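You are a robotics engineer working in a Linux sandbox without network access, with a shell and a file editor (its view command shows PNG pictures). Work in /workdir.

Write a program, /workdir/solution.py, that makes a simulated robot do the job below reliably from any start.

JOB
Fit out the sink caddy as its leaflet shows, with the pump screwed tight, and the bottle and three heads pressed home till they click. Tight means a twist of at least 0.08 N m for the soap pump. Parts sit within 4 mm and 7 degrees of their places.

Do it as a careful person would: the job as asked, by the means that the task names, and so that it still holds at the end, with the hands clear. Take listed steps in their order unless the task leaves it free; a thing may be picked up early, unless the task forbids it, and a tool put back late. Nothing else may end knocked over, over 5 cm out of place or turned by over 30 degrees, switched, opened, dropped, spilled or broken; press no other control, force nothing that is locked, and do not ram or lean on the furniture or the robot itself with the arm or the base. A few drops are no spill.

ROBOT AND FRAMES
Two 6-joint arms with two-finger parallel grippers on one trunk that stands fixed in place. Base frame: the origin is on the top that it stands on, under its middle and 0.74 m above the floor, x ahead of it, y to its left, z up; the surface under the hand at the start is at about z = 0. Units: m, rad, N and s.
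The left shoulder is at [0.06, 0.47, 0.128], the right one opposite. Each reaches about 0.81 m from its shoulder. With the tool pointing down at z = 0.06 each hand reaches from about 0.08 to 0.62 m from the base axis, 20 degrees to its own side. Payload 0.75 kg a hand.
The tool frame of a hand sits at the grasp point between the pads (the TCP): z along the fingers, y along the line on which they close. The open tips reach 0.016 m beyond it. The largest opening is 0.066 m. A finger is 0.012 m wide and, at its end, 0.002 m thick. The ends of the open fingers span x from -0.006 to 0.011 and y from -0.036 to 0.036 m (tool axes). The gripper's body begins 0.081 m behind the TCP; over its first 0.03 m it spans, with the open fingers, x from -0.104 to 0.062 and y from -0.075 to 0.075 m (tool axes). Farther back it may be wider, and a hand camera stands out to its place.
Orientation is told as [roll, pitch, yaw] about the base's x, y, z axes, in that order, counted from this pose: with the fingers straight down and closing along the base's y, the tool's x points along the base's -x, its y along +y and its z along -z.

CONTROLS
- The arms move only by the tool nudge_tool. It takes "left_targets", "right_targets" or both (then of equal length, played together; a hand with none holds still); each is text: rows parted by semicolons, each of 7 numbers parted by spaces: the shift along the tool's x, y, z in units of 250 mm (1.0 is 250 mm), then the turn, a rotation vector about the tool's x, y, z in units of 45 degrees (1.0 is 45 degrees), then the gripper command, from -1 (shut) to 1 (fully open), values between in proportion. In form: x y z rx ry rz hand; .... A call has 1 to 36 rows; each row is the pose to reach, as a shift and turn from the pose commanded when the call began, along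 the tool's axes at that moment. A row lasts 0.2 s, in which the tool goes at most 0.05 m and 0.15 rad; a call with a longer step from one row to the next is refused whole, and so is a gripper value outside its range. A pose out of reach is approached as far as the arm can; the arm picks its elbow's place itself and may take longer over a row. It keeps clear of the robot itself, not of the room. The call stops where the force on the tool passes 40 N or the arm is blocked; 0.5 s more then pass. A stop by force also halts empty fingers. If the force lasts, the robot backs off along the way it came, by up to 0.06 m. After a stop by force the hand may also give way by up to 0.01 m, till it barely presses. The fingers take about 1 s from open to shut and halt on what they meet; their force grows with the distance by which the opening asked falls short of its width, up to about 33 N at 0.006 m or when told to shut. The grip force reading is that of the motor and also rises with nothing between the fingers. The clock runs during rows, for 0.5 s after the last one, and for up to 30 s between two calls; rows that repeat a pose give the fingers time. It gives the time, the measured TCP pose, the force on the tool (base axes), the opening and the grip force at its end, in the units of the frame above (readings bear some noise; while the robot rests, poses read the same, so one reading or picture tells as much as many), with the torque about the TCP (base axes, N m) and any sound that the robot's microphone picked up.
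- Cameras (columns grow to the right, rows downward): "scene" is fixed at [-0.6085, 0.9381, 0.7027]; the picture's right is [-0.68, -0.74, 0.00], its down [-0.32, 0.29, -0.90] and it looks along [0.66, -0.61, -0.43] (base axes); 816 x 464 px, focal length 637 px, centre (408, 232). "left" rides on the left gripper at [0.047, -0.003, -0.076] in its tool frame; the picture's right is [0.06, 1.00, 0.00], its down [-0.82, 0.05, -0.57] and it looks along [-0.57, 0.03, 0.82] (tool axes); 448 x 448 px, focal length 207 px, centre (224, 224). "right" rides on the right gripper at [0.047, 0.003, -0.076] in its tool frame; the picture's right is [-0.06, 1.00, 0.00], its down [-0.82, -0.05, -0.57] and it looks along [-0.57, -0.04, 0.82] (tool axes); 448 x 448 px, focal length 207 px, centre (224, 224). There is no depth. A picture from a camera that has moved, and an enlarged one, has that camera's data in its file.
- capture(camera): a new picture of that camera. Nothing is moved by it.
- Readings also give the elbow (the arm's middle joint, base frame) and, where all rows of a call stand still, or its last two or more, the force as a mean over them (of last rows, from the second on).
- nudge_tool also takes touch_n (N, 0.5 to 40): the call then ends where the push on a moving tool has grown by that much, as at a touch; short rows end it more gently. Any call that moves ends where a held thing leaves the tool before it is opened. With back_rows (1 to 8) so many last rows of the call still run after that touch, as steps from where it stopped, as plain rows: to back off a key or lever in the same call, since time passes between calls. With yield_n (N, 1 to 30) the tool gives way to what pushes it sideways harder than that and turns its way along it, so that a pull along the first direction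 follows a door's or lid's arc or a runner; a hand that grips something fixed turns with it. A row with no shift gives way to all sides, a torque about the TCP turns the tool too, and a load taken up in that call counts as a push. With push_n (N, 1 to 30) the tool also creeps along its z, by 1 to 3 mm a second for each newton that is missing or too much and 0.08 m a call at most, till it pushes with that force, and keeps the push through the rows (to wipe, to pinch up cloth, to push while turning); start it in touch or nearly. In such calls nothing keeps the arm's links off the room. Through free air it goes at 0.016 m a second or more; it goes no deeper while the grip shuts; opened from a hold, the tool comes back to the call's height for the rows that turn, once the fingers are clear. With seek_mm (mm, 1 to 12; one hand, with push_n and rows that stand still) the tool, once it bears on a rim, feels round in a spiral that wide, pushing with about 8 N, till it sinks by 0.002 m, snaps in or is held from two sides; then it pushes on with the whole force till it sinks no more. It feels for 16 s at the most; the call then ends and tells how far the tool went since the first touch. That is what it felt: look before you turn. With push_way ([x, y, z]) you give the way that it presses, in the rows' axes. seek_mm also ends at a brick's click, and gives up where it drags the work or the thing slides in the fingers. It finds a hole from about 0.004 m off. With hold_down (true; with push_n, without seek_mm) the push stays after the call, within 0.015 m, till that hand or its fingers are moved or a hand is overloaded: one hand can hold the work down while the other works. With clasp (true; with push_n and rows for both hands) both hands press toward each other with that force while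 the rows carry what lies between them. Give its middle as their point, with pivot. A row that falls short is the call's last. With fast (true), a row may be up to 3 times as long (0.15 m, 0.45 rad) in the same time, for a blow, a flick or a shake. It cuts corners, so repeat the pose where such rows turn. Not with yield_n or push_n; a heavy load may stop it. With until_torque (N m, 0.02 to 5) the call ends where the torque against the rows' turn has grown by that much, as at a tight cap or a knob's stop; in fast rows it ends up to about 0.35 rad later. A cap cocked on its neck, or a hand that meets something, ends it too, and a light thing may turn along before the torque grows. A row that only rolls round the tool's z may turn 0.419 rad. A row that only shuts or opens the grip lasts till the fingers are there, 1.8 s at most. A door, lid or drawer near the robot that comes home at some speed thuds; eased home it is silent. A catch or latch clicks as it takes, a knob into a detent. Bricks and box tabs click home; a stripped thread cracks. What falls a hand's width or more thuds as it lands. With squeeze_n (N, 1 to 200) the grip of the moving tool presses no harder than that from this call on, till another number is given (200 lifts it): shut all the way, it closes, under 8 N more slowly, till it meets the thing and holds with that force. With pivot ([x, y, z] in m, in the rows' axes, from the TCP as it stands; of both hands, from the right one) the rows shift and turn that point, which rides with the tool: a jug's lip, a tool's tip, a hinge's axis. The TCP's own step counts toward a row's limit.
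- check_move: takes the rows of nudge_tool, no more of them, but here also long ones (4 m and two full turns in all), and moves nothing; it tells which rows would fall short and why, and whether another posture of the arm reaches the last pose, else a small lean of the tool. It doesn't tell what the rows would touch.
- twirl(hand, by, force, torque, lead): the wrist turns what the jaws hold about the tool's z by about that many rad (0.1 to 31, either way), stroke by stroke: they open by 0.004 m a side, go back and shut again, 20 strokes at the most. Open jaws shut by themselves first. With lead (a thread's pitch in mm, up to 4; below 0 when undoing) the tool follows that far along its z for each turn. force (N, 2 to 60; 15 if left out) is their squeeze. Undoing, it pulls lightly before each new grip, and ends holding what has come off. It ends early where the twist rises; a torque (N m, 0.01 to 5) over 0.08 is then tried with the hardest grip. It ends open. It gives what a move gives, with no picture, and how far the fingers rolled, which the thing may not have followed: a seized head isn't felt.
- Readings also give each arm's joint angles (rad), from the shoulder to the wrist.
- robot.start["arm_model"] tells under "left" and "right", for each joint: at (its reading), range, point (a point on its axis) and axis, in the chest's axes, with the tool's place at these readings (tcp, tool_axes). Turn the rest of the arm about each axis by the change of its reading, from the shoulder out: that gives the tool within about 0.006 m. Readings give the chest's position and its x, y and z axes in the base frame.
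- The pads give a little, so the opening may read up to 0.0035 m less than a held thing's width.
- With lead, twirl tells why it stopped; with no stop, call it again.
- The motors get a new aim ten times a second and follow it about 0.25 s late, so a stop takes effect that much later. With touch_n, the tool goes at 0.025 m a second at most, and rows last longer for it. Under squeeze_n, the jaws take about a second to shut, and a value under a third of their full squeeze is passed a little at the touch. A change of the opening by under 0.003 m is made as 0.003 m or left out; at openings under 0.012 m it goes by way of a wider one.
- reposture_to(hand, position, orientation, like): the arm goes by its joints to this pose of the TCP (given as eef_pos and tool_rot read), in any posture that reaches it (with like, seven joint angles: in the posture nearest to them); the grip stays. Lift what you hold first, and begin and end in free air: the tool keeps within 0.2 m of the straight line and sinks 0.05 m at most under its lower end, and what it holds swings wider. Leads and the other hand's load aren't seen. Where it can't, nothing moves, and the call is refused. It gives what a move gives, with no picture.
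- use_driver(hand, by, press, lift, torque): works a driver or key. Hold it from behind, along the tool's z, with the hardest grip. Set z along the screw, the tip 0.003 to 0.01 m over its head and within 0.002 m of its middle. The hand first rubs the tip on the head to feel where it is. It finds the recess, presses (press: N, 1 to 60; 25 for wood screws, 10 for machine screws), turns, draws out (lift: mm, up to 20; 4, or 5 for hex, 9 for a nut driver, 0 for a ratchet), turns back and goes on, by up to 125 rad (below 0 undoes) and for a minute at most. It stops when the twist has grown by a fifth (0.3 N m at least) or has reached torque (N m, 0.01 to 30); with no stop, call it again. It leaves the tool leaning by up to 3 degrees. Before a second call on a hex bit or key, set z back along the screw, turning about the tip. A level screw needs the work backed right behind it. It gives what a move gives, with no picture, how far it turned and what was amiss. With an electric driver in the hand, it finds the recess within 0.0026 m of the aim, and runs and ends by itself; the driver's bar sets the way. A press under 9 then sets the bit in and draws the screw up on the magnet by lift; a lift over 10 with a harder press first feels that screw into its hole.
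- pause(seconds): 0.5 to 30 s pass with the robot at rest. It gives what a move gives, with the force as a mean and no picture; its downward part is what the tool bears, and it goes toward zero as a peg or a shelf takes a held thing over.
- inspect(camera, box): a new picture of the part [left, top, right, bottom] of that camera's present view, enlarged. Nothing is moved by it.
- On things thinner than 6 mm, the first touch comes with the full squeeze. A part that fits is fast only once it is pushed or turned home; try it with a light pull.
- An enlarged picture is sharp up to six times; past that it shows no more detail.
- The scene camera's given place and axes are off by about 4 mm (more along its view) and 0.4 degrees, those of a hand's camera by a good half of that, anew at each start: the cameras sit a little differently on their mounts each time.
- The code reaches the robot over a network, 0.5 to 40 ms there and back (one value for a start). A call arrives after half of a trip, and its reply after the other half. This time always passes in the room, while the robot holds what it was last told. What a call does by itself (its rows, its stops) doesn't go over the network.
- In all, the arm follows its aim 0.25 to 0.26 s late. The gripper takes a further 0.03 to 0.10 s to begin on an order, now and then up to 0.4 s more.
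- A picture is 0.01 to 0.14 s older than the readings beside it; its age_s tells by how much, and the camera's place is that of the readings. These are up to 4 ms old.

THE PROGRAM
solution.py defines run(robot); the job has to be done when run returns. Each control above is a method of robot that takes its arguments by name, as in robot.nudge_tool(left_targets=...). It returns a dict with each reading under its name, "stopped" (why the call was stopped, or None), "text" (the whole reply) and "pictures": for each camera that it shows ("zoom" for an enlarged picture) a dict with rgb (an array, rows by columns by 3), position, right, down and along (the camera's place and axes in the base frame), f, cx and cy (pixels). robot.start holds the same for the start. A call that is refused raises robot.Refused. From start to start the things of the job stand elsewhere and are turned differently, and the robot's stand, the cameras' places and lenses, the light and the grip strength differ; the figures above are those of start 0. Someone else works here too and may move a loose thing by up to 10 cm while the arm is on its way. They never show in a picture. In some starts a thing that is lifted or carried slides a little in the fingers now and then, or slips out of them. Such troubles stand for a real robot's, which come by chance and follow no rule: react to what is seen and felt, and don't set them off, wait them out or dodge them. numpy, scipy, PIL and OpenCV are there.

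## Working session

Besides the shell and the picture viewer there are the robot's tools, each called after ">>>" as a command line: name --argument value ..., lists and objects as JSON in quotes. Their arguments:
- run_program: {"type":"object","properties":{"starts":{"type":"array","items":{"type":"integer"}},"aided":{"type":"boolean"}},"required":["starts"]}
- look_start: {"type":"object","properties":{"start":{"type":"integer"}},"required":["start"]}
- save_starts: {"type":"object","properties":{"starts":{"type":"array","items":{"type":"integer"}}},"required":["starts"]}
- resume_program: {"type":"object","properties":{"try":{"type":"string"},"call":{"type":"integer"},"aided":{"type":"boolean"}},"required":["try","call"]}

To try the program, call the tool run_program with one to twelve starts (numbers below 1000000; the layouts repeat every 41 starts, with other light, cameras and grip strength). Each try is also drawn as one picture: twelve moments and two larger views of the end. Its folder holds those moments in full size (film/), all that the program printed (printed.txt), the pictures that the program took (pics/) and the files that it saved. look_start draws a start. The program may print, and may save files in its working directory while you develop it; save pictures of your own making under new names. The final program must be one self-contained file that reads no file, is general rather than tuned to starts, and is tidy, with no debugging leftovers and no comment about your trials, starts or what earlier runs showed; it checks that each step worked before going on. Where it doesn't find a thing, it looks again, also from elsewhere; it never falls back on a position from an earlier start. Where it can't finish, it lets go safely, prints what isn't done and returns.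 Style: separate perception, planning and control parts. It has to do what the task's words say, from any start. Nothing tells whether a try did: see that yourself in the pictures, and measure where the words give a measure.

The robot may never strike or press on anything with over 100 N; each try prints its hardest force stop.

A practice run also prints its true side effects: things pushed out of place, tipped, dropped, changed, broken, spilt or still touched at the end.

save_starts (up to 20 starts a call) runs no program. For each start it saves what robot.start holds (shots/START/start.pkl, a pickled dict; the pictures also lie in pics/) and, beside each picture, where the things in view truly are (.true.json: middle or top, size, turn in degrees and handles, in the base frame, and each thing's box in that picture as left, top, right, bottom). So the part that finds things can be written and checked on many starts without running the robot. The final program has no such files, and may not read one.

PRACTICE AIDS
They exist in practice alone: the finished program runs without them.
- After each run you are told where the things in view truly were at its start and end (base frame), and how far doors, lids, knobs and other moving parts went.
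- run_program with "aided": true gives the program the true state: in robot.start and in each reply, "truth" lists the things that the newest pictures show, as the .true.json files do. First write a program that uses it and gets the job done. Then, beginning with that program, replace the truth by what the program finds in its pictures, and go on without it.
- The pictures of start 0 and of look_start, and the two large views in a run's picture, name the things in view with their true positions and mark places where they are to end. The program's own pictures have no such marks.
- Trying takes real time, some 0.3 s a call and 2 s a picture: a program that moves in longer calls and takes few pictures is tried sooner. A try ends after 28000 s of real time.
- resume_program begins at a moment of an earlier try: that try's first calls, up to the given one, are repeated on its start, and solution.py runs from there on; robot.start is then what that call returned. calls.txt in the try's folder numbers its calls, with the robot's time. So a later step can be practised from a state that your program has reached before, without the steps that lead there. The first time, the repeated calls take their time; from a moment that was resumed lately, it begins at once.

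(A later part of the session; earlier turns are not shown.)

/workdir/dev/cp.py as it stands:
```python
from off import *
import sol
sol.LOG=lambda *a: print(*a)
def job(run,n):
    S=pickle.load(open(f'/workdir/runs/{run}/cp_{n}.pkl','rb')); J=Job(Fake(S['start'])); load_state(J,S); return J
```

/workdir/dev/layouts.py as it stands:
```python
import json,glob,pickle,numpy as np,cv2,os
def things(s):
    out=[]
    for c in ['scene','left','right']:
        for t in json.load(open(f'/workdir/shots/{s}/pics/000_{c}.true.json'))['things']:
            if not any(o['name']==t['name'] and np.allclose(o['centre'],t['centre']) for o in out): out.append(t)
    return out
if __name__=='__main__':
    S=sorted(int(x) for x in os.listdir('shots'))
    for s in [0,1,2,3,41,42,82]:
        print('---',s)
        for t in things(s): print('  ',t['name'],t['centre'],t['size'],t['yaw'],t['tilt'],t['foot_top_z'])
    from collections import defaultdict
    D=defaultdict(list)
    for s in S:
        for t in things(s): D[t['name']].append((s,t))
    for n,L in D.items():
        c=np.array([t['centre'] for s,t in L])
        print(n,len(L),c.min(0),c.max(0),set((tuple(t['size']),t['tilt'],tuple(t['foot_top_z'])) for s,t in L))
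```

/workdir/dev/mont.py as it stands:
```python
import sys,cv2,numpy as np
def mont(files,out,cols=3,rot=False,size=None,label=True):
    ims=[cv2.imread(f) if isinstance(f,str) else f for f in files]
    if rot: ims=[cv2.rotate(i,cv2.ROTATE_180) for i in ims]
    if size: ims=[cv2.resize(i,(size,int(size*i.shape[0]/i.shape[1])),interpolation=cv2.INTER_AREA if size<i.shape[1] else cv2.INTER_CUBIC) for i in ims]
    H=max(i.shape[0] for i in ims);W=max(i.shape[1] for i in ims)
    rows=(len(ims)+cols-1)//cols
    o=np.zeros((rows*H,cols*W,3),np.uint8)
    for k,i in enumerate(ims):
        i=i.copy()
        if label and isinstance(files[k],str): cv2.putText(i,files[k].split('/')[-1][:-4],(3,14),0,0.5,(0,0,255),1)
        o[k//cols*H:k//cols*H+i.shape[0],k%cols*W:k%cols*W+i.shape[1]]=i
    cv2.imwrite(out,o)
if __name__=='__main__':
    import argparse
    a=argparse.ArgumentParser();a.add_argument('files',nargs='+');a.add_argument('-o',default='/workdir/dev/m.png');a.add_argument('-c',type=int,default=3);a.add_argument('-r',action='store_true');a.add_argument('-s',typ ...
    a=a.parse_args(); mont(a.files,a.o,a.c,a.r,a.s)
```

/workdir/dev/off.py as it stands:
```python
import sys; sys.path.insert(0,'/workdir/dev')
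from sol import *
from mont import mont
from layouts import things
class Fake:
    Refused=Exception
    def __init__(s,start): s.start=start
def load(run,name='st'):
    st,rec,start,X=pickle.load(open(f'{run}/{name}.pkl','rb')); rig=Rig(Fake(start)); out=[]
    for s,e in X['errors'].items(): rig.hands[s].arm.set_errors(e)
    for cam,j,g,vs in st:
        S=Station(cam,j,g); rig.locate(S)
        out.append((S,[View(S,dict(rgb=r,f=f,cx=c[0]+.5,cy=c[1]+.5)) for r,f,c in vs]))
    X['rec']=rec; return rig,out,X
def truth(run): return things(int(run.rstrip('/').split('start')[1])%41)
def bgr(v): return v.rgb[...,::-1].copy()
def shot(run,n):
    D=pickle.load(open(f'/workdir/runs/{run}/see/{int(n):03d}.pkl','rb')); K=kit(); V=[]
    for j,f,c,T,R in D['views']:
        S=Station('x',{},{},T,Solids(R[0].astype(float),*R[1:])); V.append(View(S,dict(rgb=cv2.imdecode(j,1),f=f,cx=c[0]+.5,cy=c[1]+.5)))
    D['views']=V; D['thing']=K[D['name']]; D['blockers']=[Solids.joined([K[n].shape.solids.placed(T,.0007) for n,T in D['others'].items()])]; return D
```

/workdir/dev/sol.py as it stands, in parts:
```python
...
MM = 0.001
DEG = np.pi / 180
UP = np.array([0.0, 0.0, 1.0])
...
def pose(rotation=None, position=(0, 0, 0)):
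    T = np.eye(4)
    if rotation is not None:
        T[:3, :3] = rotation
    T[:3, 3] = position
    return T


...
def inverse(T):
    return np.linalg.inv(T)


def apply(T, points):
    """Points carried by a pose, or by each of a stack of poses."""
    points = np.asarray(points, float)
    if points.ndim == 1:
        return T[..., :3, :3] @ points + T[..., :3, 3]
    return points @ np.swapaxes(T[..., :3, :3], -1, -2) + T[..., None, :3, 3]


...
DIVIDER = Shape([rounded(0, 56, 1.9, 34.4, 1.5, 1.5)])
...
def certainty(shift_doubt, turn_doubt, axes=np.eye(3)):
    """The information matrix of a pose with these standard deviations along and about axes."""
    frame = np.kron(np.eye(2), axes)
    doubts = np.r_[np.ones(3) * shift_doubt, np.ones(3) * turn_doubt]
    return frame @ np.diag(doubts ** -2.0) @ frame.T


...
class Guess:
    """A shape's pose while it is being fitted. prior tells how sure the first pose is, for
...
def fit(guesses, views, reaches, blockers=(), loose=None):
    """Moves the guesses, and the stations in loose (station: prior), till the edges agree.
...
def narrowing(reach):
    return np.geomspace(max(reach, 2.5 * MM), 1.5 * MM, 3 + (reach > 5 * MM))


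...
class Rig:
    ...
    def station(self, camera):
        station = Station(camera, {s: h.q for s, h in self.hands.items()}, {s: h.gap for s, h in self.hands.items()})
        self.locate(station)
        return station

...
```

```bash
cd /workdir && sed -n 66,112p runs/068_start69/log.txt | grep -v "confirm\|check_move" | cut -c1-130; cat dev/see.py; grep -n "divider" -B1 -A12 dev/src/15_parts.py | sed -n 1,80p
```

```text
   seek first divider None
      candidate first divider [[585.16 153.02   1.9 ]] 90 0.59 0.62
      hunt first divider [424.4   79.55  44.75] [0.98 1.66 0.99 0.47]
   seek first divider [424.4   79.55  44.75]
CHECKPOINT first divider 252 t 322.1 cpu 46
   route first divider hand 5.83
   pick left lean 11 up 0.0 cost 0.77 [421.15  80.35  62.44]
  [5] first divider sup 1.00 seen 246 moved [-0.2 -0.  -0.3] mm [ 0.  -0.8  0.1] deg
  [6] first divider sup 1.00 seen 248 moved [ 0.2 -0.   0.2] mm [-0.1  0.2 -0. ] deg
   eased in [0.31 0.4  0.02] [-0.1 -1.   1.9]
   touch [ 0.27  0.68 -1.69] [ 0.37 -0.18  1.32]
   touch [ 0.26  0.56 -1.88] [ 0.06 -0.55  2.05]
   grasp gap 0.0547
  [7] first divider in the hand sup 1.00 seen 208 moved [ 0.1 -0.  -0.3] mm [-0.2 -0.  -0.1] deg
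CHECKPOINT picked 268 t 372.3 cpu 54
   route first divider hand 5.06
   hand left lean 51 up 0.0 cost 1.48 [215.23  -4.38 239.28]
  [8] first divider in the hand sup 1.00 seen 208 moved [ 0.2 -0.1 -0.2] mm [0.1 0.1 0. ] deg
  [9] first divider in the other hand sup 1.00 seen 212 moved [-0.8  0.5 -0.1] mm [-0.3  0.  -0. ] deg
  [10] first divider in the other hand sup 1.00 seen 172 moved [-0.4  0.4  0. ] mm [ 0.  -0.1 -0.1] deg
   eased in [-0.1   0.68 -0.59] [ 0.6  3.1 -0.2]
   grasp gap 0.0029
  [11] first divider in the hand sup 0.97 seen 146 moved [-0.9 -0.3 -0.1] mm [ 0.1 -0.5  0.6] deg
   route first divider seat 0.55
   seat right lean 42 up 0.0 cost 0.55 [371.8   -9.74  65.38]
  [12] first divider in the hand sup 0.96 seen 146 moved [-0.2  0.1  0.3] mm [ 0.1  0.4 -0. ] deg
  [13] caddy sup 0.98 seen 2252 moved [ 0.1 -0.3  0. ] mm [ 0.  0. -0.] deg
  [14] caddy sup 0.98 seen 3676 moved [-0.2  0.   0.2] mm [0.  0.1 0. ] deg
  [15] first divider sup 0.94 seen 744 moved [-0.3  0.1  0.1] mm [ 0.  -0.1 -0.1] deg
   at 4.0 [-0.26  0.31 35.76] [1.3 5.  0.5]
from off import *
# usage: see.py RUN 12 13c ... [-f first pose] ; writes dev/m.png
a=sys.argv[1:]; run=glob.glob('/workdir/runs/%03d_start*%s'%(int(a[0].split('_')[0]),a[0].split('_')[1] if '_' in a[0] else ''))
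run=[r for r in run if '_' not in a[0] or r.endswith('start'+a[0].split('_')[1])][0].split('/')[-1]; ims=[]; first='-f' in a
for x in a[1:]:
    if x[0]=='-': continue
    n=int(x.rstrip('abcd')); k='abcd'.index(x[-1]) if x[-1] in 'abcd' else 0
    if os.path.exists(f'/workdir/runs/{run}/see/{n:03d}.jpg'): ims.append(cv2.imread(f'/workdir/runs/{run}/see/{n:03d}.jpg')); continue
    D=shot(run,n); im=overlay(D['views'][k],[(D['thing'].shape.scaled(D['scale']) if np.abs(D.get('scale',np.ones(3))-1).max()>.01 else D['thing'].shape,D['first' if first else 'pose'])],2,D['blockers']); cv2.putText(im,x,(5,30),0,1,(0,0,255),2); ims.append(im)
mont(ims,'/workdir/dev/m.png',min(len(ims),3 if len(ims)>4 else 2),size=450 if len(ims)>4 else 560)
87-    "leaflet": Kind(LEAFLET),
88:    "divider": Kind(DIVIDER, 2, (lying(1.9),),
89-                    holds(50, 8.5, 4, LEANS[:4], (90,)) + holds(28, 32, 4, (42, 54), (90,), 0.3)
90-                    + holds(28, 28, 4, (70, 90), (90,), 0.3) + holds(49, 8.5, 4, (1, 15, 30, 42, 54), (90,), 0.2, 20)
91-                    + holds(0, 18, 56, (0, 12), (90, 270), frame=shift(z=28 * MM) @ spin(1, np.pi / 2)),
92-                    stable=0, reversible=True, spills=(STANDING, lying(34.4, 90))),
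93-    "bottle": Kind(BOTTLE, 4, (STANDING, lying(26.8)), holds(61, 3, 54, LEANS) + holds(41, 8, 54, (90,), cost=0.2)
94-                   + holds(22, 3, 54, (90, 110, 126), cost=0.3), stable=2, pushes=pushes(81.8, 34) + pushes(81.8, 46, (45,))),
95-    "pump": Kind(PUMP, ROUND, (lying(17),), holds(73, 9, 34, LEANS) + holds(51, 4, 6, (90, 115), cost=0.4)
96-                 + holds(91, 6, 16, (90,), cost=0.4), mouth=62 * MM),
97-    "pump head": Kind(PUMP_HEAD, 1, (STANDING,), holds(14, 6, 26, LEANS[:4], (0, 25, 155, 180, 205, 335))
98-                      + holds(14, 12, 53, (42, 48), (78, 102, 258, 282), 0.8, frame=shift(13.5 * MM))
99-                      + holds(11, 12.5, 53, (132, 138), (78, 102, 258, 282), 0.8, frame=shift(13.5 * MM))
100-                      + holds(10.35, 10, 26, (180, 160), (0, 180), 0.8) + holds(0, 8, 21, (0, 20), (0,), 0.8, frame=ASIDE[0])
--
157-
158:    for name, x, packed in zip(("first divider", "second divider"), SLOT_X, (0, -45)):
159:        add(name, "divider", "white", "caddy", x, FLOOR, 42 - FLOOR)
160-        things[name].packed = shift(packed * MM, 0, 4 * MM)
161-    add("bottle", "bottle", "orange white tan black, orange", "caddy", BOTTLE_X, FLOOR, 42 - FLOOR, "click")
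162-    add("pump", "pump", "white, black, black, white", "bottle", 0, 21, 75, "screw")
163-    add("pump head", "pump head", "black", "pump", 0, 92, 12, "click")
164-    add("dish handle", "dish handle", "white", "caddy", HOLE_X[0], FLOOR, 42 - FLOOR)
165-    add("cup handle", "cup handle", "pink", "caddy", HOLE_X[1], FLOOR, 42 - FLOOR)
166-    add("dish head", "dish head", "white, white, sky white blue black", "dish handle", 0, 95, 12, "click")
167-    add("cup head", "cup head", "pink", "cup handle", 0, 115, 12, "click")
168-    for colour, x in zip(("blue", "yellow", "red"), PAD_X):
169-        add(colour + " pad", "pad", colour + " white" + {"blue": " sky", "yellow": " tan", "red": ""}[colour],
170-            "caddy", x, FLOOR, 56)
171-    return things
```

```bash
cd /workdir && rm -f dev/m.png; python3 dev/see.py 68_69 15 15c 19 19c; python3 - <<'E'
import pickle
t=pickle.load(open('/workdir/runs/068_start69/truths.pkl','rb'))
last=None
for n,tr in t:
    if 295<n<372 and tr:
        d=[(x['name'][:9],[round(v*1000) for v in x['centre']],x['yaw'],x['tilt']) for x in tr if x['name'] in('sink caddy','caddy divider') and (x['name']=='sink caddy' or x['centre'][2]>.04)]
        if d!=last and (n<330 or n%6==0): print(n,d)
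        last=d
E
```

```text
296 [('sink cadd', [386, -56, 21], -110.0, 0), ('caddy div', [400, -18, 87], 70.0, 0)]
297 [('sink cadd', [386, -56, 21], -110.0, 0), ('caddy div', [399, -17, 74], 72.0, 1)]
298 [('sink cadd', [386, -56, 21], -110.0, 0), ('caddy div', [400, -17, 73], 73.0, 0)]
299 [('sink cadd', [386, -56, 21], -110.0, 0), ('caddy div', [401, -18, 74], 72.0, 0)]
300 [('sink cadd', [386, -56, 21], -110.0, 0), ('caddy div', [402, -16, 70], 72.0, 0)]
301 [('sink cadd', [386, -56, 21], -110.0, 0), ('caddy div', [401, -17, 70], 72.0, 1)]
302 [('sink cadd', [386, -56, 21], -110.0, 0), ('caddy div', [399, -18, 70], 73.0, 0)]
303 [('sink cadd', [386, -56, 21], -110.0, 0), ('caddy div', [399, -17, 72], 72.0, 0)]
304 [('sink cadd', [386, -56, 21], -110.0, 0), ('caddy div', [401, -18, 77], 72.0, 1)]
305 [('sink cadd', [386, -56, 21], -110.0, 0), ('caddy div', [401, -18, 76], 72.0, 1)]
306 [('sink cadd', [386, -56, 21], -110.0, 0), ('caddy div', [400, -18, 74], 72.0, 1)]
307 [('sink cadd', [386, -56, 21], -110.0, 0), ('caddy div', [400, -17, 71], 72.0, 0)]
308 [('sink cadd', [386, -56, 21], -110.0, 0), ('caddy div', [400, -17, 70], 72.0, 1)]
309 [('sink cadd', [386, -56, 21], -110.0, 0), ('caddy div', [399, -17, 69], 72.0, 1)]
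310 [('sink cadd', [386, -56, 21], -110.0, 0), ('caddy div', [399, -17, 69], 72.0, 2)]
311 [('sink cadd', [386, -56, 21], -110.0, 0), ('caddy div', [398, -17, 71], 72.0, 1)]
312 [('sink cadd', [386, -56, 21], -110.0, 0), ('caddy div', [400, -17, 72], 72.0, 1)]
313 [('sink cadd', [386, -56, 21], -110.0, 0), ('caddy div', [402, -17, 73], 72.0, 2)]
314 [('sink cadd', [386, -56, 21], -110.0, 0), ('caddy div', [401, -18, 73], 72.0, 2)]
315 [('sink cadd', [386, -56, 21], -110.0, 0), ('caddy div', [402, -17, 76], 72.0, 2)]
316 [('sink cadd', [386, -56, 21], -110.0, 0), ('caddy div', [401, -16, 74], 72.0, 2)]
317 [('sink cadd', [386, -56, 21], -110.0, 0), ('caddy div', [400, -16, 70], 73.0, 2)]
318 [('sink cadd', [386, -56, 21], -110.0, 0), ('caddy div', [399, -17, 69], 72.0, 2)]
319 [('sink cadd', [386, -56, 21], -110.0, 0), ('caddy div', [399, -16, 69], 72.0, 3)]
321 [('sink cadd', [386, -56, 21], -110.0, 0), ('caddy div', [399, -17, 69], 72.0, 3)]
322 [('sink cadd', [386, -56, 21], -110.0, 0), ('caddy div', [402, -19, 74], 72.0, 3)]
323 [('sink cadd', [386, -56, 21], -110.0, 0), ('caddy div', [402, -19, 76], 72.0, 3)]
324 [('sink cadd', [386, -56, 21], -110.0, 0), ('caddy div', [401, -20, 74], 72.0, 3)]
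325 [('sink cadd', [386, -56, 21], -110.0, 0), ('caddy div', [400, -19, 74], 72.0, 3)]
326 [('sink cadd', [386, -56, 21], -110.0, 0), ('caddy div', [400, -18, 72], 72.0, 3)]
327 [('sink cadd', [386, -56, 21], -110.0, 0), ('caddy div', [400, -17, 71], 72.0, 3)]
328 [('sink cadd', [386, -56, 21], -110.0, 0), ('caddy div', [399, -17, 68], 72.0, 3)]
330 [('sink cadd', [386, -56, 21], -110.0, 0), ('caddy div', [398, -17, 67], 72.0, 5)]
336 [('sink cadd', [386, -56, 21], -110.0, 0), ('caddy div', [396, -16, 64], 72.0, 12)]
342 [('sink cadd', [386, -56, 21], -110.0, 0), ('caddy div', [396, -15, 61], 72.0, 16)]
348 [('sink cadd', [386, -56, 21], -110.0, 0), ('caddy div', [396, -16, 58], 72.0, 21)]
354 [('sink cadd', [386, -56, 21], -110.0, 0), ('caddy div', [396, -16, 56], 72.0, 26)]
```

View /workdir/dev/m.png

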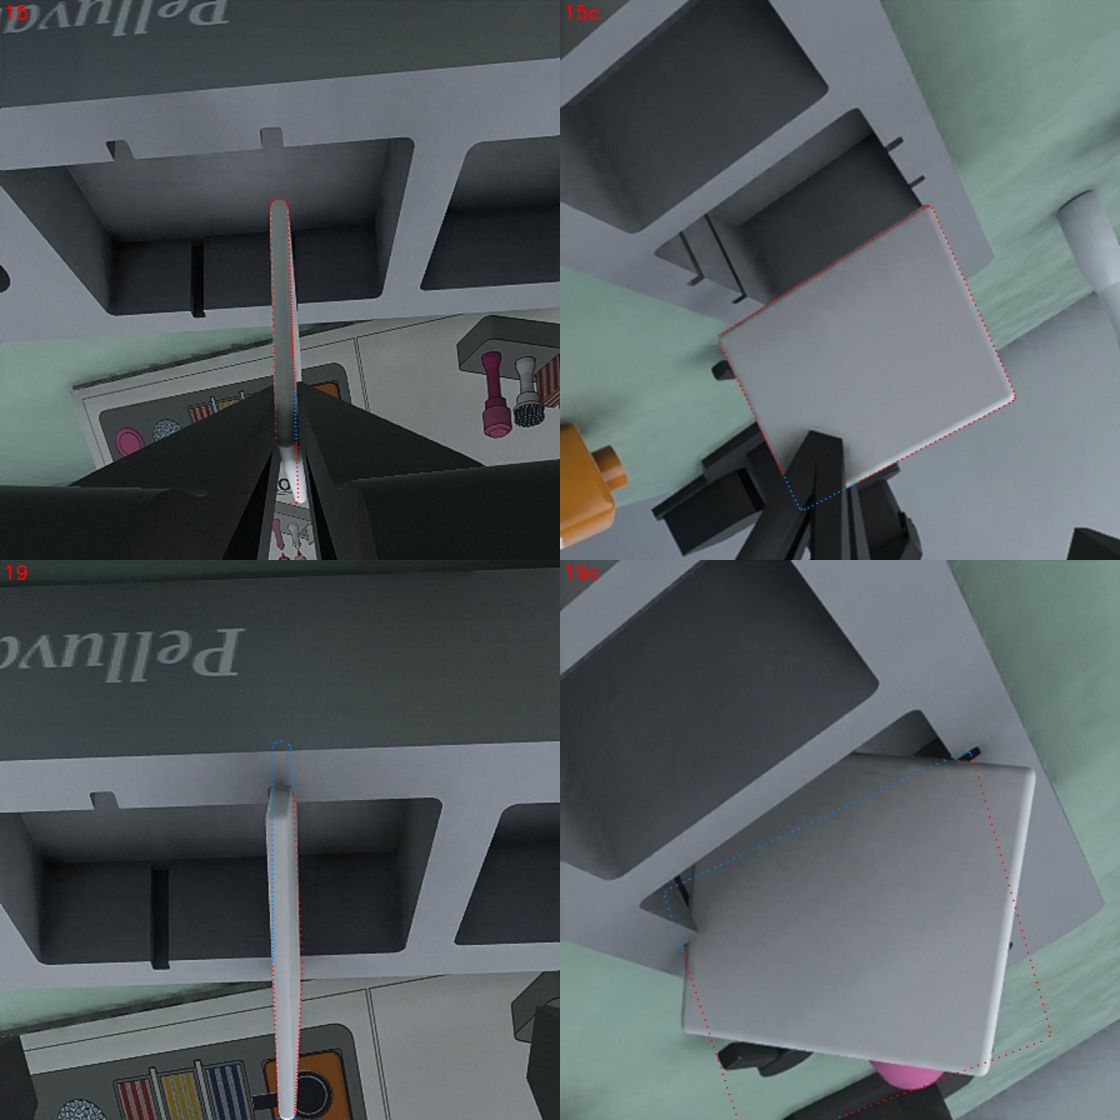

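```bash
cd /workdir/dev && cat > t66.py <<'E'
from off import *
for n in (12,13,14,15):
    D=shot('068_start69',n); T=D['pose']; print(n,D['name'],T[:3,3]*1e3,np.degrees(np.arctan2(T[1,0],T[0,0])),T[:3,2].round(3), [ (k,round(np.degrees(np.arctan2(v[1,0],v[0,0])),1)) for k,v in D['others'].items() if k=='caddy'])
E
python3 t66.py; sed -n 285,300p ../runs/068_start69/calls.txt; grep -n "def within_reach" -A22 src/20_kinematics.py; cat src/70_control.py | sed -n 60,219p
```

```text
12 first divider [396.02 -18.47  59.1 ] 69.84705514514161 [ 0. -0.  1.] [('caddy', np.float64(-110.0))]
13 caddy [382.56 -55.95   0.07] -109.9757392998146 [-0. -0.  1.] []
14 caddy [382.36 -55.91   0.22] -109.97278540976733 [ 0. -0.  1.] []
15 first divider [396.2  -19.36  59.37] 67.45287136868127 [-0.01 -0.    1.  ] [('caddy', np.float64(-110.0))]
285 402.6 s nudge_tool
286 404.4 s nudge_tool
287 404.4 s inspect
288 407.6 s nudge_tool
289 410.7 s nudge_tool
290 410.7 s inspect
291 415.5 s nudge_tool
292 416.9 s nudge_tool
293 416.9 s inspect
294 416.9 s inspect
295 417.0 s inspect
296 417.0 s inspect
297 418.6 s nudge_tool
298 419.5 s nudge_tool
299 420.4 s nudge_tool
300 421.6 s nudge_tool
92:    def within_reach(self, tool, pivot, most):
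93-        """The tool (a pose or a stack), leaned about the pivot by up to most (rad) where the arm
94-        would otherwise be stretched."""
95-        wrist = tool[..., :3, 3] - self.hand * tool[..., :3, 2]
96-        out = wrist - self.base[:3, 3]
97-        axis = np.cross(unit(out), wrist - pivot)
98-        lean = np.clip((length(out) - 0.988 * (self.upper + self.fore)) / (length(axis) + 1e-6), 0, most)
99-        leaned = tool.copy()
100-        if np.any(lean):
101-            leaned[..., :3, 3] -= pivot
102-            leaned[..., :3, :] = Rotation.from_rotvec(unit(axis) * lean[..., None]).as_matrix() @ leaned[..., :3, :]
103-            leaned[..., :3, 3] += pivot
104-        return leaned
105-
106-    def backed(self, tool, distance, upward):
107-        """The tool drawn back along its own z (upward = 0), straight up (1) or in between."""
108-        moved = tool.copy()
109-        moved[..., :3, 3] += distance * unit(upward * UP - (1 - upward) * tool[..., :3, 2])
110-        return self.within_reach(moved, moved[..., :3, 3], 0.3 * distance / HOVER)
111-
112-    def reach(self, poses, near=None, step=0.6):
113-        """Joint readings for a stack of poses that are to be passed in turn, starting from near."""
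114-        q, room = self.solve(poses)
    latches that were heard to take, and pops those that were heard to let go."""

    def __init__(self, robot):
        self.robot = robot
        self.hands = {side: Hand(side, robot.start) for side in SIDES}
        self.pictures = {name: (p["f"], np.array([p["cx"], p["cy"]]), np.array(p["rgb"].shape[1::-1]))
                         for name, p in robot.start["pictures"].items()}
        self.scene_pose = camera_pose(robot.start["pictures"]["scene"])
        self.clicks = self.pops = 0

    def other(self, hand):
        return self.hands[SIDES[1 - SIDES.index(hand.side)]]

    def call(self, control, **arguments):
        try:
            reply = getattr(self.robot, control)(**arguments)
        except self.robot.Refused as refusal:
            raise Trouble(f"{control} was refused: {refusal}") from None
        if "left_eef_pos" in reply:
            for hand in self.hands.values():
                hand.read(reply)
        heard = str(reply.get("heard"))
        self.clicks += heard.count("snap") + heard.count("click")
        self.pops += heard.count("pop")
        return reply

    def doubt_aims(self):
        """After a stop the robot may have changed the command of either arm."""
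        for hand in self.hands.values():
            hand.adrift = True

    def set_aim(self, hand, q):
        """Makes the arm's command known exactly by stating it anew."""
        T = hand.arm.told_tool(q)
        R = (T @ DOWNWARD)[:3, :3]
        angles = [np.arctan2(R[2, 1], R[2, 2]), -np.arcsin(R[2, 0]), np.arctan2(R[1, 0], R[0, 0])]
        self.call("reposture_to", hand=hand.side, position=T[:3, 3].tolist(),
                  orientation=[float(a) for a in angles], like=np.insert(q, 2, 0).tolist())
        hand.aim, hand.adrift = q, False

    def rows(self, hand, aims):
        """The rows for as many of the aims (joint angles) as one call can take."""
        steps = inverse(hand.arm.told_tool(hand.aim)) @ hand.arm.told_tool(aims[:36])
        turns = np.array([vector_of(T[:3, :3]) for T in steps])
        count = 1 + np.argmax(np.r_[length(turns[:-1]) > 2.4, True])
        return [" ".join(f"{value:.6f}" for value in (*(T[:3, 3] / 0.25), *(turn / (45 * DEG)), hand.opening))
                for T, turn in zip(steps[:count], turns)]

    def send(self, hand, aims, **options):
        """Plays one row for each of the aims; returns the last reply."""
        while len(aims):
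            rows = self.rows(hand, aims)
            reply = self.call("nudge_tool", **{hand.side + "_targets": "; ".join(rows)}, **options)
            if reply["stopped"] or any("out of reach" in key for key in reply):
                hand.aim, hand.adrift = hand.q, True
                raise Trouble(reply["stopped"] or "the arm fell short of a pose")
            hand.aim, aims = aims[len(rows) - 1], aims[len(rows):]
        MOVE(hand, reply)  #DEV
        return reply

    def check_reach(self, hand, T):
        q = hand.arm.reach(T[None], hand.q, 1.2)[0]
        rows = self.rows(hand, np.linspace(hand.aim, q - hand.arm.droop(q)[0], 8)[1:])
        if "fall short" in self.call("check_move", **{hand.side + "_targets": "; ".join(rows)})["text"]:
            raise OutOfReach("the arm cannot go all the way to the part")

    def grip(self, hand, gap, squeeze=200):
        hand.opening = 2 * gap / OPEN - 1
        self.send(hand, hand.aim[None], squeeze_n=squeeze)

    def pinch(self, hand, soft):
        """Shuts the fingers: hard, or lightly and with time for foam to give."""
        for _ in range(6 if soft else 1):
            gap = hand.gap
            self.grip(hand, 0, 8 if soft else 200)
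            if abs(gap - hand.gap) < 0.5 * MM:
                break

    def slide(self, hand, *poses, speed=0.08, **options):
        """Takes the tool straight to each of the poses in turn."""
        way = []
        for start, end in zip((hand.tool, *poses), poses):
            twist = twist_between(start, end)
            shares = np.linspace(0, 1, int(length(twist[:3]) / (4 * MM) + length(twist[3:]) / 0.03) + 2)
            way += [nudged(start, share * twist) for share in shares]
        self.follow(hand, hand.arm.reach(np.array(way), hand.q), speed, **options)

    def ease(self, hand, T, rounds=1, tolerance=0.6 * MM):
        """Corrects the command by the joints' misses, allowing for their friction, till the
        tool is at T or something resists. Returns the tool's miss."""
        q = hand.arm.reach(T[None], hand.q)[0]
        sag, lag = hand.arm.droop(q)
        for _ in range(rounds):
            away, miss = hand.tool[:3, 3] - T[:3, 3], q - hand.q
            distance = length(away)
            if distance < tolerance and np.abs(miss).max() < 0.012 or hand.force @ unit(away) > RESISTANCE:
                break
            leaning = np.clip((hand.aim - hand.q + sag) / lag, -1, 1)
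            change = (np.abs(miss) > DEADBAND) * (miss + 0.8 * lag * (np.sign(miss) - leaning))
            self.send(hand, np.linspace(hand.aim, hand.aim + change, int(distance / (6 * MM) + np.abs(miss).max() / 0.05) + 3)[1:])
        return hand.tool[:3, 3] - T[:3, 3]

    def bear(self, hand, T, point, forces, roll=0.0):
        """Aims the tool at T and, one row each, bears on the point with the forces (N), while
        the wrist rolls on by so much."""
        q = hand.arm.reach(T[None], hand.q)[0]
        sag, lag = hand.arm.droop(q)
        J = hand.arm.jacobian(q, point)
        sinking = np.clip(np.linalg.solve(J, [0, 0, -1, 0, 0, 0]), -1, 1)
        aims = q - sag + 0.6 * lag * sinking + forces @ J[:3] / STIFFNESS
        aims[:, 5] += np.linspace(0, roll, len(aims))
        ramp = np.linspace(hand.aim, aims[0], int(np.abs(aims[0] - hand.aim).max() / 0.03) + 1, endpoint=False)[1:]
        self.send(hand, np.vstack([ramp, aims]))

    def follow(self, hand, path, speed=0.22, rest=1, **options):
        """Goes along a dense path of joint angles, easing in and out."""
        sag, lag = hand.arm.droop(path)
        ahead = np.zeros_like(path)
        for k in range(1, len(path)):
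            ahead[k] = np.clip(ahead[k - 1] + (path[k] - path[k - 1]) / 0.01, -1, 1)
        aims = densely([hand.aim, *(path - sag + 0.8 * lag * ahead)[1:]], 0.05)
        tools = hand.arm.told_tool(aims)
        turns = length(np.diff(tools[:, :3, :3], axis=0).reshape(-1, 9)) / np.sqrt(2)
        rows = np.r_[0, np.cumsum(np.maximum.reduce([
            length(np.diff(tools[:, :3, 3], axis=0)) / (0.2 * speed), turns / min(0.135, 1.2 * speed),
            np.abs(np.diff(aims, axis=0)).max(1) / 0.2]) + 1e-9)]
        count = int(rows[-1]) + 3
        pace = np.minimum(np.minimum(np.arange(count), np.arange(count)[::-1]) * 0.4 + 0.3, 1.0)
        while pace.sum() < rows[-1]:
            pace = np.insert(pace, count // 2, 1.0)
        at = np.r_[np.cumsum(pace) / pace.sum(), np.ones(rest)] * rows[-1]
        return self.send(hand, np.stack([np.interp(at, rows, column) for column in aims.T], -1), **options)

    def station(self, camera):
        station = Station(camera, {s: h.q for s, h in self.hands.items()}, {s: h.gap for s, h in self.hands.items()})
        self.locate(station)
        return station

    def locate(self, station):
        """Works out from the present calibration where the station's camera and the robot were."""
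        arms = {side: hand.arm for side, hand in self.hands.items()}
        arm = arms.get(station.camera)
        station.pose = arm.tool(station.joints[station.camera]) @ arm.mount if arm else self.scene_pose
        station.robot = Solids.joined([POLE.solids] + [
            arm_solids(arms[side], station.joints[side], station.gaps[side]) for side in SIDES])

    def picture(self, station, box=None):
        if box is None:
            return View(station, self.call("capture", camera=station.camera)["pictures"][station.camera])
        return View(station, self.call("inspect", camera=station.camera, box=[int(b) for b in box])["pictures"]["zoom"])

    def close_up(self, station, points):
        """An enlarged picture that holds the points, as far as the camera sees them."""
        focal, centre, size = self.pictures[station.camera]
        local = apply(inverse(station.pose), points)
        pixels = np.clip(centre + focal * local[:, :2] / np.maximum(local[:, 2:], 0.01), 0, size)
        low, high = pixels.min(0), pixels.max(0)
        span = size * np.clip(np.max((high - low + 10) / size), 1 / 6, 1)
        corner = np.clip((low + high - span) / 2, 0, size - span)
        return self.picture(station, np.r_[corner, corner + span])
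```

```bash
cd /workdir/dev && sed -n 60,195p src/30_vision.py
```

```text
        return cv2.GaussianBlur(cv2.transform(filled.astype(np.float32), mix), (0, 0), blur)


def lookup(image, pixels, border=cv2.BORDER_CONSTANT):
    """The image's values at pixel places of any array shape."""
    places = pixels.astype(np.float32).reshape(-1, pixels.shape[-2], 2)
    values = [cv2.remap(image, places[i:i + 30000], None, cv2.INTER_LINEAR, borderMode=border)
              for i in range(0, len(places), 30000)]
    return np.concatenate(values).reshape(pixels.shape[:-1] + image.shape[2:])


def edges_near(view, pixels, normals, reach, rough):
    """Up to three edges across each pixel within reach (px): their offsets and merits. Dents of
    the size rough (px) in them are passed over."""
    step = np.maximum(0.5, reach / 14)
    typical = float(np.median(step))
    stride = max(1.0, typical, rough)
    across = np.arange(-16, 17) * step[:, None]
    sideways = normals[:, None, ::-1] * [-1, 1] * (np.arange(-2, 3) * stride)[:, None]
    places = pixels[:, None, None] + sideways[:, :, None] + (across[..., None] * normals[:, None])[:, None]
    patch = lookup(view.contrast(0.7 * stride, min(4 * rough, 50)), places, cv2.BORDER_REPLICATE)
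    profile = patch.mean(1)
    slope = length(profile[:, 2:] - profile[:, :-2]) / (2 * step[:, None])
    skew = length(patch[:, 3:].mean(1) - patch[:, :2].mean(1))[:, 1:-1] / (3 * stride)
    before, here, after = slope[:, :-2], slope[:, 1:-1], slope[:, 2:]
    strength = np.where((here > before) & (here >= after), (here - 1.5 * skew[:, 1:-1]) * stride, 0)
    best = np.argsort(-strength, 1)[:, :3]
    before, here, after, strength = (np.take_along_axis(a, best, 1) for a in (before, here, after, strength))
    peak = 0.5 * (before - after) / np.minimum(before - 2 * here + after, -1e-6)
    strength = np.maximum(strength - 0.8, 0)
    merit = strength / (0.5 * strength + 0.5 * strength[:, :1] + 2.0)
    return (best - 14 + np.clip(peak, -0.5, 0.5)) * step[:, None], merit


def certainty(shift_doubt, turn_doubt, axes=np.eye(3)):
    """The information matrix of a pose with these standard deviations along and about axes."""
    frame = np.kron(np.eye(2), axes)
    doubts = np.r_[np.ones(3) * shift_doubt, np.ones(3) * turn_doubt]
    return frame @ np.diag(doubts ** -2.0) @ frame.T


def on_table(shift_doubt, turn_doubt):
    return certainty((shift_doubt, shift_doubt, 0.02 * MM), (1e-4, 1e-4, turn_doubt))


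@dataclass(eq=False)
class Guess:
    """A shape's pose while it is being fitted. prior tells how sure the first pose is, for
    shifts of the pivot (own frame) and turns about it. Fitting fills in the rest."""
    shape: Shape
    pose: np.ndarray
    prior: np.ndarray
    pivot: np.ndarray = None
    support: float = 0.0
    seen: float = 0.0

    def __post_init__(self):
        self.pivot = self.shape.centre if self.pivot is None else np.asarray(self.pivot, float)
        self.first = self.frame  #DEV

    @property
    def frame(self):
        return self.pose @ shift(*self.pivot)


class Match:
    """The smooth or the bristly edges of one guess in one view, each with the picture's edges near it."""

    def __init__(self, guess, view, blockers, reach, bristly):
        self.guess, self.view = guess, view
        self.spacing = max(2 * MM, 3 * view.pixel_size(guess.frame[:3, 3]), guess.shape.radius / 45)
        points, ways = guess.shape.outline(guess.pose, view.eye, self.spacing)
        seen = view.shows(apply(guess.pose, points), blockers) & ((points[:, 2] > guess.shape.bristles) == bristly)
        self.points, ways = points[seen], ways[seen]
        if len(self.points):
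            self.pixels, depth = view.project(apply(guess.pose, self.points))
            ahead = view.project(apply(guess.pose, self.points + 1e-4 * ways))[0]
            self.normals = unit(ahead - self.pixels)[:, ::-1] * [-1, 1]
            self.scale = depth / view.focal
            self.offsets, self.merits = edges_near(view, self.pixels, self.normals, reach / self.scale,
                                                   bristly * MM / np.median(self.scale))

    def pull(self, width):
        """Per sample: the miss (m), how well it is matched, its standard deviation, the point
        and the direction in which moving the point changes the miss."""
        camera = self.view.station.pose
        points = apply(self.guess.pose, self.points)
        pixels = self.view.project(points)[0]
        misses = (self.offsets - np.sum((pixels - self.pixels) * self.normals, 1)[:, None]) \
            * self.scale[:, None]
        noise = np.hypot(0.45 * self.scale, 0.25 * MM)
        weights = self.merits * np.exp(-0.5 * (misses / np.maximum(width, 1.2 * noise)[:, None]) ** 2)
        total = weights.sum(1)
        depthwise = -np.sum(self.normals * (pixels - self.view.centre), 1) / self.view.focal
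        return (np.sum(weights * misses, 1) / (total + 1e-9), total / (total + 0.12),
                np.maximum(noise, width), points, np.c_[self.normals, depthwise] @ camera[:3, :3].T)


def fit(guesses, views, reaches, blockers=(), loose=None):
    """Moves the guesses, and the stations in loose (station: prior), till the edges agree.
    Each of the reaches is one round with edges sought that far. Returns, per loose station,
    the information that the pictures gave about it."""
    loose = loose or {}
    slots = {item: slice(6 * i, 6 * i + 6) for i, item in enumerate([*guesses, *loose])}
    priors = {**{g: g.prior for g in guesses}, **loose}
    frame = lambda item: item.pose if item in loose else item.frame
    origins = {item: frame(item) for item in slots}
    for reach in reaches:
        solids = {g: g.shape.solids.placed(g.pose, 0.7 * MM) for g in guesses}
        matches = [Match(g, view, [*blockers, *(solids[o] for o in guesses if o is not g)], reach, bristly)
                   for g in guesses for view in views for bristly in {False, g.shape.bristles < np.inf}]
        matches = [m for m in matches if len(m.points)]
        for width in reach * np.array([0.5, 0.4, 0.3, 0.25, 0.2]):
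            evidence, push = np.zeros((6 * len(slots),) * 2), np.zeros(6 * len(slots))
            for match in matches:
                miss, matched, noise, points, ways = match.pull(width)
                J = np.zeros((len(miss), len(push)))
                for item, sign in ((match.guess, 1), (match.view.station, -1)):
                    if item in slots:
                        J[:, slots[item]] = sign * np.c_[ways, np.cross(points - frame(item)[:3, 3], ways)]
                weighted = J.T * (0.3 * matched / noise ** 2)
                evidence += weighted @ J
                push += weighted @ miss
            total = evidence.copy()
            for item, slot in slots.items():
                total[slot, slot] += priors[item]
                push[slot] -= priors[item] @ twist_between(origins[item], frame(item))
            step = np.linalg.solve(total, push)
            for item, slot in slots.items():
                moved = nudged(frame(item), step[slot])
                item.pose = moved if item in loose else moved @ shift(*-item.pivot)
    for g in guesses:
        marks = [(m.pull(0.5 * MM)[1], m.spacing) for m in matches if m.guess is g]
        g.seen = sum(len(a) * spacing for a, spacing in marks)
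        g.support = sum(np.sum(a > 0.5) * spacing for a, spacing in marks) / max(g.seen, 1e-9)
    return {station: evidence[slots[station], slots[station]] for station in loose}
```

```bash
cd /workdir/dev && cat > t66.py <<'E'
from cp import *
J=job('068_start69',268); arm=J.rig.hands['right'].arm
D=shot('068_start69',15); T0=shot('068_start69',12)['pose']; V=D['views']
tool=V[0].station.pose@inverse(arm.mount)
yaw=lambda T:round(np.degrees(np.arctan2(T[1,0],T[0,0])),2)
print('tool y yaw',np.degrees(np.arctan2(tool[1,1],tool[0,1])))
for play in (1,0.05):
  for reach in (6,4):
    for vs in (V,V[:2],V[2:]):
        prior=certainty((2*MM,play*0.5*MM,2*MM),(play*1.5*DEG,4*DEG,play*1.5*DEG),tool[:3,:3])
        g=Guess(DIVIDER,T0,prior,apply(inverse(T0)@tool,10*MM*UP)); fit([g],vs,narrowing(reach*MM),D['blockers'])
        print(play,reach,len(vs),yaw(g.pose),g.pose[:3,3]*1e3,round(g.support,2))
E
python3 t66.py; python3 see.py 68_69 12 15 -f
```

```text
tool y yaw 69.5823920615368
1 6 4 67.5 [396.2  -19.35  59.35] 0.93
1 6 2 69.75 [396.31 -17.95  59.41] 0.95
1 6 2 68.07 [396.21 -19.35  59.4 ] 0.98
1 4 4 67.54 [396.2  -19.37  59.36] 0.96
1 4 2 69.72 [395.9  -17.78  59.66] 0.94
1 4 2 67.96 [396.2  -19.39  59.4 ] 0.98
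0.05 6 4 69.87 [396.66 -18.44  59.52] 0.96
0.05 6 2 69.9 [400.21 -19.82  55.14] 0.96
0.05 6 2 69.82 [396.54 -18.68  59.49] 0.97
0.05 4 4 69.87 [396.66 -18.44  59.52] 0.96
0.05 4 2 69.9 [400.2  -19.81  55.13] 0.96
0.05 4 2 69.82 [396.54 -18.68  59.49] 0.97
```

```bash
cd /workdir/dev && cat > t67.py <<'E'
import glob,re,collections
res=collections.defaultdict(list)
for f in sorted(glob.glob('/workdir/runs/06[0137]_*/log.txt')):
    name=None; cur=None
    for l in open(f):
        m=re.match(r'\s+route (.*) seat',l)
        if m: name=m.group(1)
        if l.startswith('   seat '): cur=[0,None,f[14:25]]; res[name].append(cur)
        m=re.match(r'\s+\[\d+\] (.*) sup ([\d.]+) seen \d+ moved \[(.*)\] mm \[(.*)\] deg',l)
        if m and cur and cur[0]==0 and m.group(1)==name: cur[1]=[float(x) for x in m.group(4).split()]
        if l.startswith('   at 4.0') and cur: cur[0]+=1
for n,v in res.items():
    print(n,len(v),sorted(collections.Counter(c[0] for c in v).items()))
for n in ('first divider','second divider'):
    print(n,[(c[0],c[1][2],c[2][1:].replace('start','')) for c in res[n] if c[1] and (c[0]>2 or abs(c[1][2])>0.6)])
E
python3 t67.py
```

```text
first divider 37 [(0, 3), (1, 30), (2, 2), (3, 1), (4, 1)]
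second divider 40 [(0, 2), (1, 25), (2, 3), (3, 2), (4, 2), (5, 1), (6, 5)]
bottle 32 [(1, 31), (2, 1)]
pump 32 [(2, 31), (3, 1)]
pump head 31 [(1, 30), (2, 1)]
dish handle 32 [(0, 1), (1, 30), (4, 1)]
cup handle 32 [(0, 1), (1, 31)]
dish head 34 [(0, 4), (1, 28), (2, 2)]
cup head 30 [(1, 30)]
blue pad 32 [(0, 2), (1, 30)]
yellow pad 31 [(0, 1), (1, 30)]
red pad 29 [(1, 28), (2, 1)]
first divider [(4, 0.0, '61_19'), (3, 0.0, '63_41')]
second divider [(1, -0.7, '61_20'), (3, 1.0, '63_22'), (6, 0.2, '63_27'), (6, 0.4, '63_27'), (6, -0.0, '63_41'), (6, -0.0, '63_41'), (6, 0.0, '63_41'), (4, 0.1, '63_41'), (1, 1.9, '67_27'), (3, -1.0, '67_35'), (5, -0.0, '67_36'), (4, 0.0, '67_41')]
```

```bash
cd /workdir/dev && cat > t68.py <<'E'
from off import *
import glob,re
yaw=lambda T:np.degrees(np.arctan2(T[1,0],T[0,0]))
w=lambda a:(a+45)%90-45
for f in sorted(glob.glob('/workdir/runs/06[0137]_*/log.txt'))+['/workdir/runs/068_start69/log.txt']:
    run=f.split('/')[-2]; name=None; cur=None; res=[]
    for l in open(f):
        m=re.match(r'\s+route (.*) seat',l)
        if m: name=m.group(1)
        if l.startswith('   seat '):
            cur=dict(n=0,name=name,lean=l.split()[3],side=l.split()[1][0]); res.append(cur)
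        m=re.match(r'\s+\[(\d+)\] (.*) sup ([\d.]+) seen',l)
        if m and cur and cur['n']==0:
            if m.group(2)==name+' in the hand': cur['own']=int(m.group(1))
            if m.group(2)==name: cur['fin']=int(m.group(1))
            if m.group(2)=='caddy': cur['cad']=int(m.group(1))
        if l.startswith('   at 4.0') and cur: cur['n']+=1
    for c in res:
        if 'divider' in c['name'] and c['n'] and 'fin' in c:
            try: A,B,C=(pickle.load(open(f'/workdir/runs/{run}/see/{c[k]:03d}.pkl','rb'))['pose'] for k in('own','fin','cad'))
            except Exception as e: continue
            off=inverse(A)@B
            print(run[1:].replace('start',''),c['name'][:3],c['side'],c['lean'],'dabs',c['n'],'| final-own: yaw %5.1f tilt %5.1f across %5.1f along %5.1f'%(np.degrees(off[1,0]),np.degrees(off[0,2]),off[0,3]*1e3,off[1,3]*1e3), '<<<'*(c['n']>1))
E
python3 t68.py
```

```text
60_10 fir l 30 dabs 1 | final-own: yaw   0.0 tilt  -0.0 across  -0.7 along  -0.2 
60_10 sec l 15 dabs 1 | final-own: yaw  -0.1 tilt  -0.1 across   0.5 along   0.4 
60_11 fir l 15 dabs 1 | final-own: yaw   0.1 tilt   0.1 across   0.3 along   0.1 
60_11 sec l 30 dabs 2 | final-own: yaw   0.3 tilt  -0.1 across  -0.2 along  -0.4 <<<
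60_12 fir l 42 dabs 1 | final-own: yaw   0.3 tilt   0.1 across  -0.5 along  -3.1 
60_12 sec l 30 dabs 1 | final-own: yaw   0.0 tilt  -0.1 across   0.7 along  -0.2 
60_13 fir l 15 dabs 1 | final-own: yaw  -0.0 tilt  -0.0 across   0.3 along   0.0 
60_13 sec l 15 dabs 1 | final-own: yaw  -0.1 tilt  -0.1 across   0.2 along   2.2 
60_14 fir l 0 dabs 1 | final-own: yaw  -0.2 tilt  -0.0 across   0.2 along   0.1 
60_14 sec l 0 dabs 1 | final-own: yaw  -0.1 tilt   0.9 across  -1.0 along  -0.0 
60_15 fir l 0 dabs 1 | final-own: yaw   0.1 tilt  -0.3 across  -0.1 along   0.4 
60_15 sec l 0 dabs 2 | final-own: yaw   0.2 tilt  -0.7 across   0.4 along   0.8 <<<
60_16 fir l 30 dabs 2 | final-own: yaw   0.2 tilt  -0.0 across  -0.2 along   2.1 <<<
60_16 sec l 15 dabs 1 | final-own: yaw   0.1 tilt  -0.1 across   0.4 along   0.2 
60_17 fir l 0 dabs 2 | final-own: yaw  -0.2 tilt  -0.0 across  -0.8 along  -0.3 <<<
60_17 sec l 0 dabs 1 | final-own: yaw   0.1 tilt   0.3 across   0.3 along   0.2 
60_8 fir l 30 dabs 1 | final-own: yaw   0.0 tilt   0.1 across   0.1 along  -0.2 
60_8 sec l 15 dabs 1 | final-own: yaw  -0.1 tilt   0.1 across  -1.2 along  -0.1 
60_9 fir l 0 dabs 1 | final-own: yaw   0.1 tilt   0.2 across   0.0 along   0.1 
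60_9 sec l 0 dabs 1 | final-own: yaw   0.3 tilt   0.3 across  -0.4 along   0.1 
61_12 fir l 42 dabs 1 | final-own: yaw  -0.1 tilt   0.1 across  -0.4 along   1.8 
61_12 sec l 30 dabs 1 | final-own: yaw   0.0 tilt   0.0 across  -0.4 along   0.3 
61_18 fir l 15 dabs 1 | final-own: yaw   0.2 tilt   0.2 across  -0.2 along  -0.1 
61_18 sec l 30 dabs 1 | final-own: yaw  -0.0 tilt  -0.9 across   0.9 along  -0.8 
61_19 fir l 15 dabs 4 | final-own: yaw   0.0 tilt   0.1 across   0.3 along   0.1 <<<
61_19 sec l 30 dabs 1 | final-own: yaw   0.0 tilt   0.3 across   0.0 along  -0.0 
61_20 fir l 30 dabs 1 | final-own: yaw  -0.0 tilt   0.0 across  -0.1 along  -0.4 
61_20 sec l 30 dabs 1 | final-own: yaw  -0.7 tilt  -1.0 across   0.9 along   0.7 
61_21 fir l 0 dabs 1 | final-own: yaw   0.3 tilt   0.6 across  -0.0 along   0.1 
61_21 sec l 0 dabs 1 | final-own: yaw   0.3 tilt   0.2 across   0.3 along   0.3 
61_23 fir l 54 dabs 1 | final-own: yaw   0.0 tilt  -0.1 across   0.0 along   2.6 
61_23 sec l 30 dabs 1 | final-own: yaw   0.0 tilt  -0.1 across  -0.1 along  -0.0 
61_24 fir r 30 dabs 1 | final-own: yaw  -0.1 tilt  -0.2 across   0.8 along   0.3 
61_24 sec r 30 dabs 1 | final-own: yaw  -0.5 tilt  -0.4 across   0.9 along   0.8 
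61_25 fir l 15 dabs 1 | final-own: yaw   0.1 tilt  -0.0 across   0.4 along   0.0 
61_25 sec l 0 dabs 1 | final-own: yaw   0.1 tilt  -0.0 across   0.4 along   0.4 
61_26 fir l 15 dabs 1 | final-own: yaw  -0.3 tilt  -0.5 across   0.0 along   0.3 
61_26 sec l 0 dabs 1 | final-own: yaw  -0.2 tilt   0.3 across   0.1 along  -0.5 
63_22 fir l 30 dabs 1 | final-own: yaw   0.4 tilt  -0.7 across   0.2 along  -0.2 
63_22 sec l 42 dabs 3 | final-own: yaw   1.1 tilt   0.1 across  -0.8 along   1.9 <<<
63_27 fir l 30 dabs 1 | final-own: yaw  -0.0 tilt  -0.0 across  -0.0 along   0.1 
63_27 sec r 30 dabs 6 | final-own: yaw   0.1 tilt  -0.2 across  -0.0 along  -1.4 <<<
63_27 sec r 30 dabs 6 | final-own: yaw   0.3 tilt  -0.1 across   0.0 along   2.3 <<<
63_34 fir l 15 dabs 1 | final-own: yaw   0.1 tilt   0.1 across   0.7 along  -0.2 
63_34 sec l 15 dabs 1 | final-own: yaw   0.1 tilt  -0.2 across   0.3 along   0.7 
63_35 fir r 30 dabs 1 | final-own: yaw   0.1 tilt  -0.1 across   0.7 along  -0.9 
63_35 sec r 30 dabs 1 | final-own: yaw  -0.1 tilt  -0.3 across   1.1 along  -1.3 
63_37 fir l 0 dabs 1 | final-own: yaw   0.1 tilt  -0.0 across   0.2 along   0.1 
63_37 sec l 0 dabs 1 | final-own: yaw   0.1 tilt   0.0 across  -0.4 along  -0.4 
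63_38 fir l 15 dabs 1 | final-own: yaw   0.1 tilt   0.0 across   0.7 along   0.4 
63_38 sec l 0 dabs 1 | final-own: yaw   0.4 tilt   0.1 across  -0.2 along   0.3 
63_39 fir l 0 dabs 1 | final-own: yaw   0.1 tilt   0.0 across   0.9 along   0.3 
63_39 sec l 0 dabs 1 | final-own: yaw   0.1 tilt   0.1 across  -0.2 along  -0.1 
63_40 fir l 42 dabs 1 | final-own: yaw   0.0 tilt  -0.2 across   0.4 along   0.7 
63_40 sec l 30 dabs 1 | final-own: yaw   0.2 tilt   0.3 across  -0.4 along  -0.6 
63_41 fir l 0 dabs 3 | final-own: yaw   0.0 tilt   0.1 across   0.3 along   0.1 <<<
63_41 sec l 0 dabs 6 | final-own: yaw  -0.0 tilt   1.6 across  -1.5 along   0.2 <<<
63_41 sec l 0 dabs 6 | final-own: yaw   0.0 tilt   0.8 across  -0.7 along   1.9 <<<
63_41 sec l 0 dabs 6 | final-own: yaw   0.0 tilt   0.1 across   0.0 along   2.9 <<<
63_41 sec l 0 dabs 4 | final-own: yaw   0.1 tilt   0.1 across   0.0 along   3.5 <<<
67_24 fir r 42 dabs 1 | final-own: yaw  -0.2 tilt  -0.1 across   0.2 along  -2.9 
67_27 fir l 42 dabs 1 | final-own: yaw  -0.0 tilt   0.2 across  -0.2 along   0.8 
67_27 sec r 54 dabs 1 | final-own: yaw   1.9 tilt   0.4 across  -1.1 along   1.8 
67_35 fir r 42 dabs 1 | final-own: yaw   0.1 tilt   0.0 across   0.8 along  -1.4 
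67_35 sec r 54 dabs 3 | final-own: yaw  -1.0 tilt  -0.3 across   1.4 along  -0.2 <<<
67_36 fir r 42 dabs 1 | final-own: yaw  -0.2 tilt   0.0 across   0.5 along  -2.9 
67_36 sec r 42 dabs 5 | final-own: yaw  -0.1 tilt  -0.0 across   0.5 along  -2.7 <<<
67_36 sec r 15 dabs 2 | final-own: yaw  -0.8 tilt  -0.0 across   0.6 along -10.2 <<<
67_37 fir l 0 dabs 1 | final-own: yaw   0.3 tilt   0.1 across  -0.2 along  -0.5 
67_37 sec l 0 dabs 1 | final-own: yaw   0.3 tilt  -0.0 across   0.6 along  -0.0 
67_41 fir l 0 dabs 1 | final-own: yaw  -0.1 tilt   0.4 across   0.1 along   0.4 
67_41 sec l 0 dabs 4 | final-own: yaw  -0.0 tilt   1.6 across  -1.1 along   0.3 <<<
68_69 fir r 42 dabs 4 | final-own: yaw  -2.4 tilt  -0.1 across  -0.8 along  -0.5 <<<
68_69 fir l 42 dabs 1 | final-own: yaw   0.2 tilt   0.0 across  -0.0 along   0.9 
```

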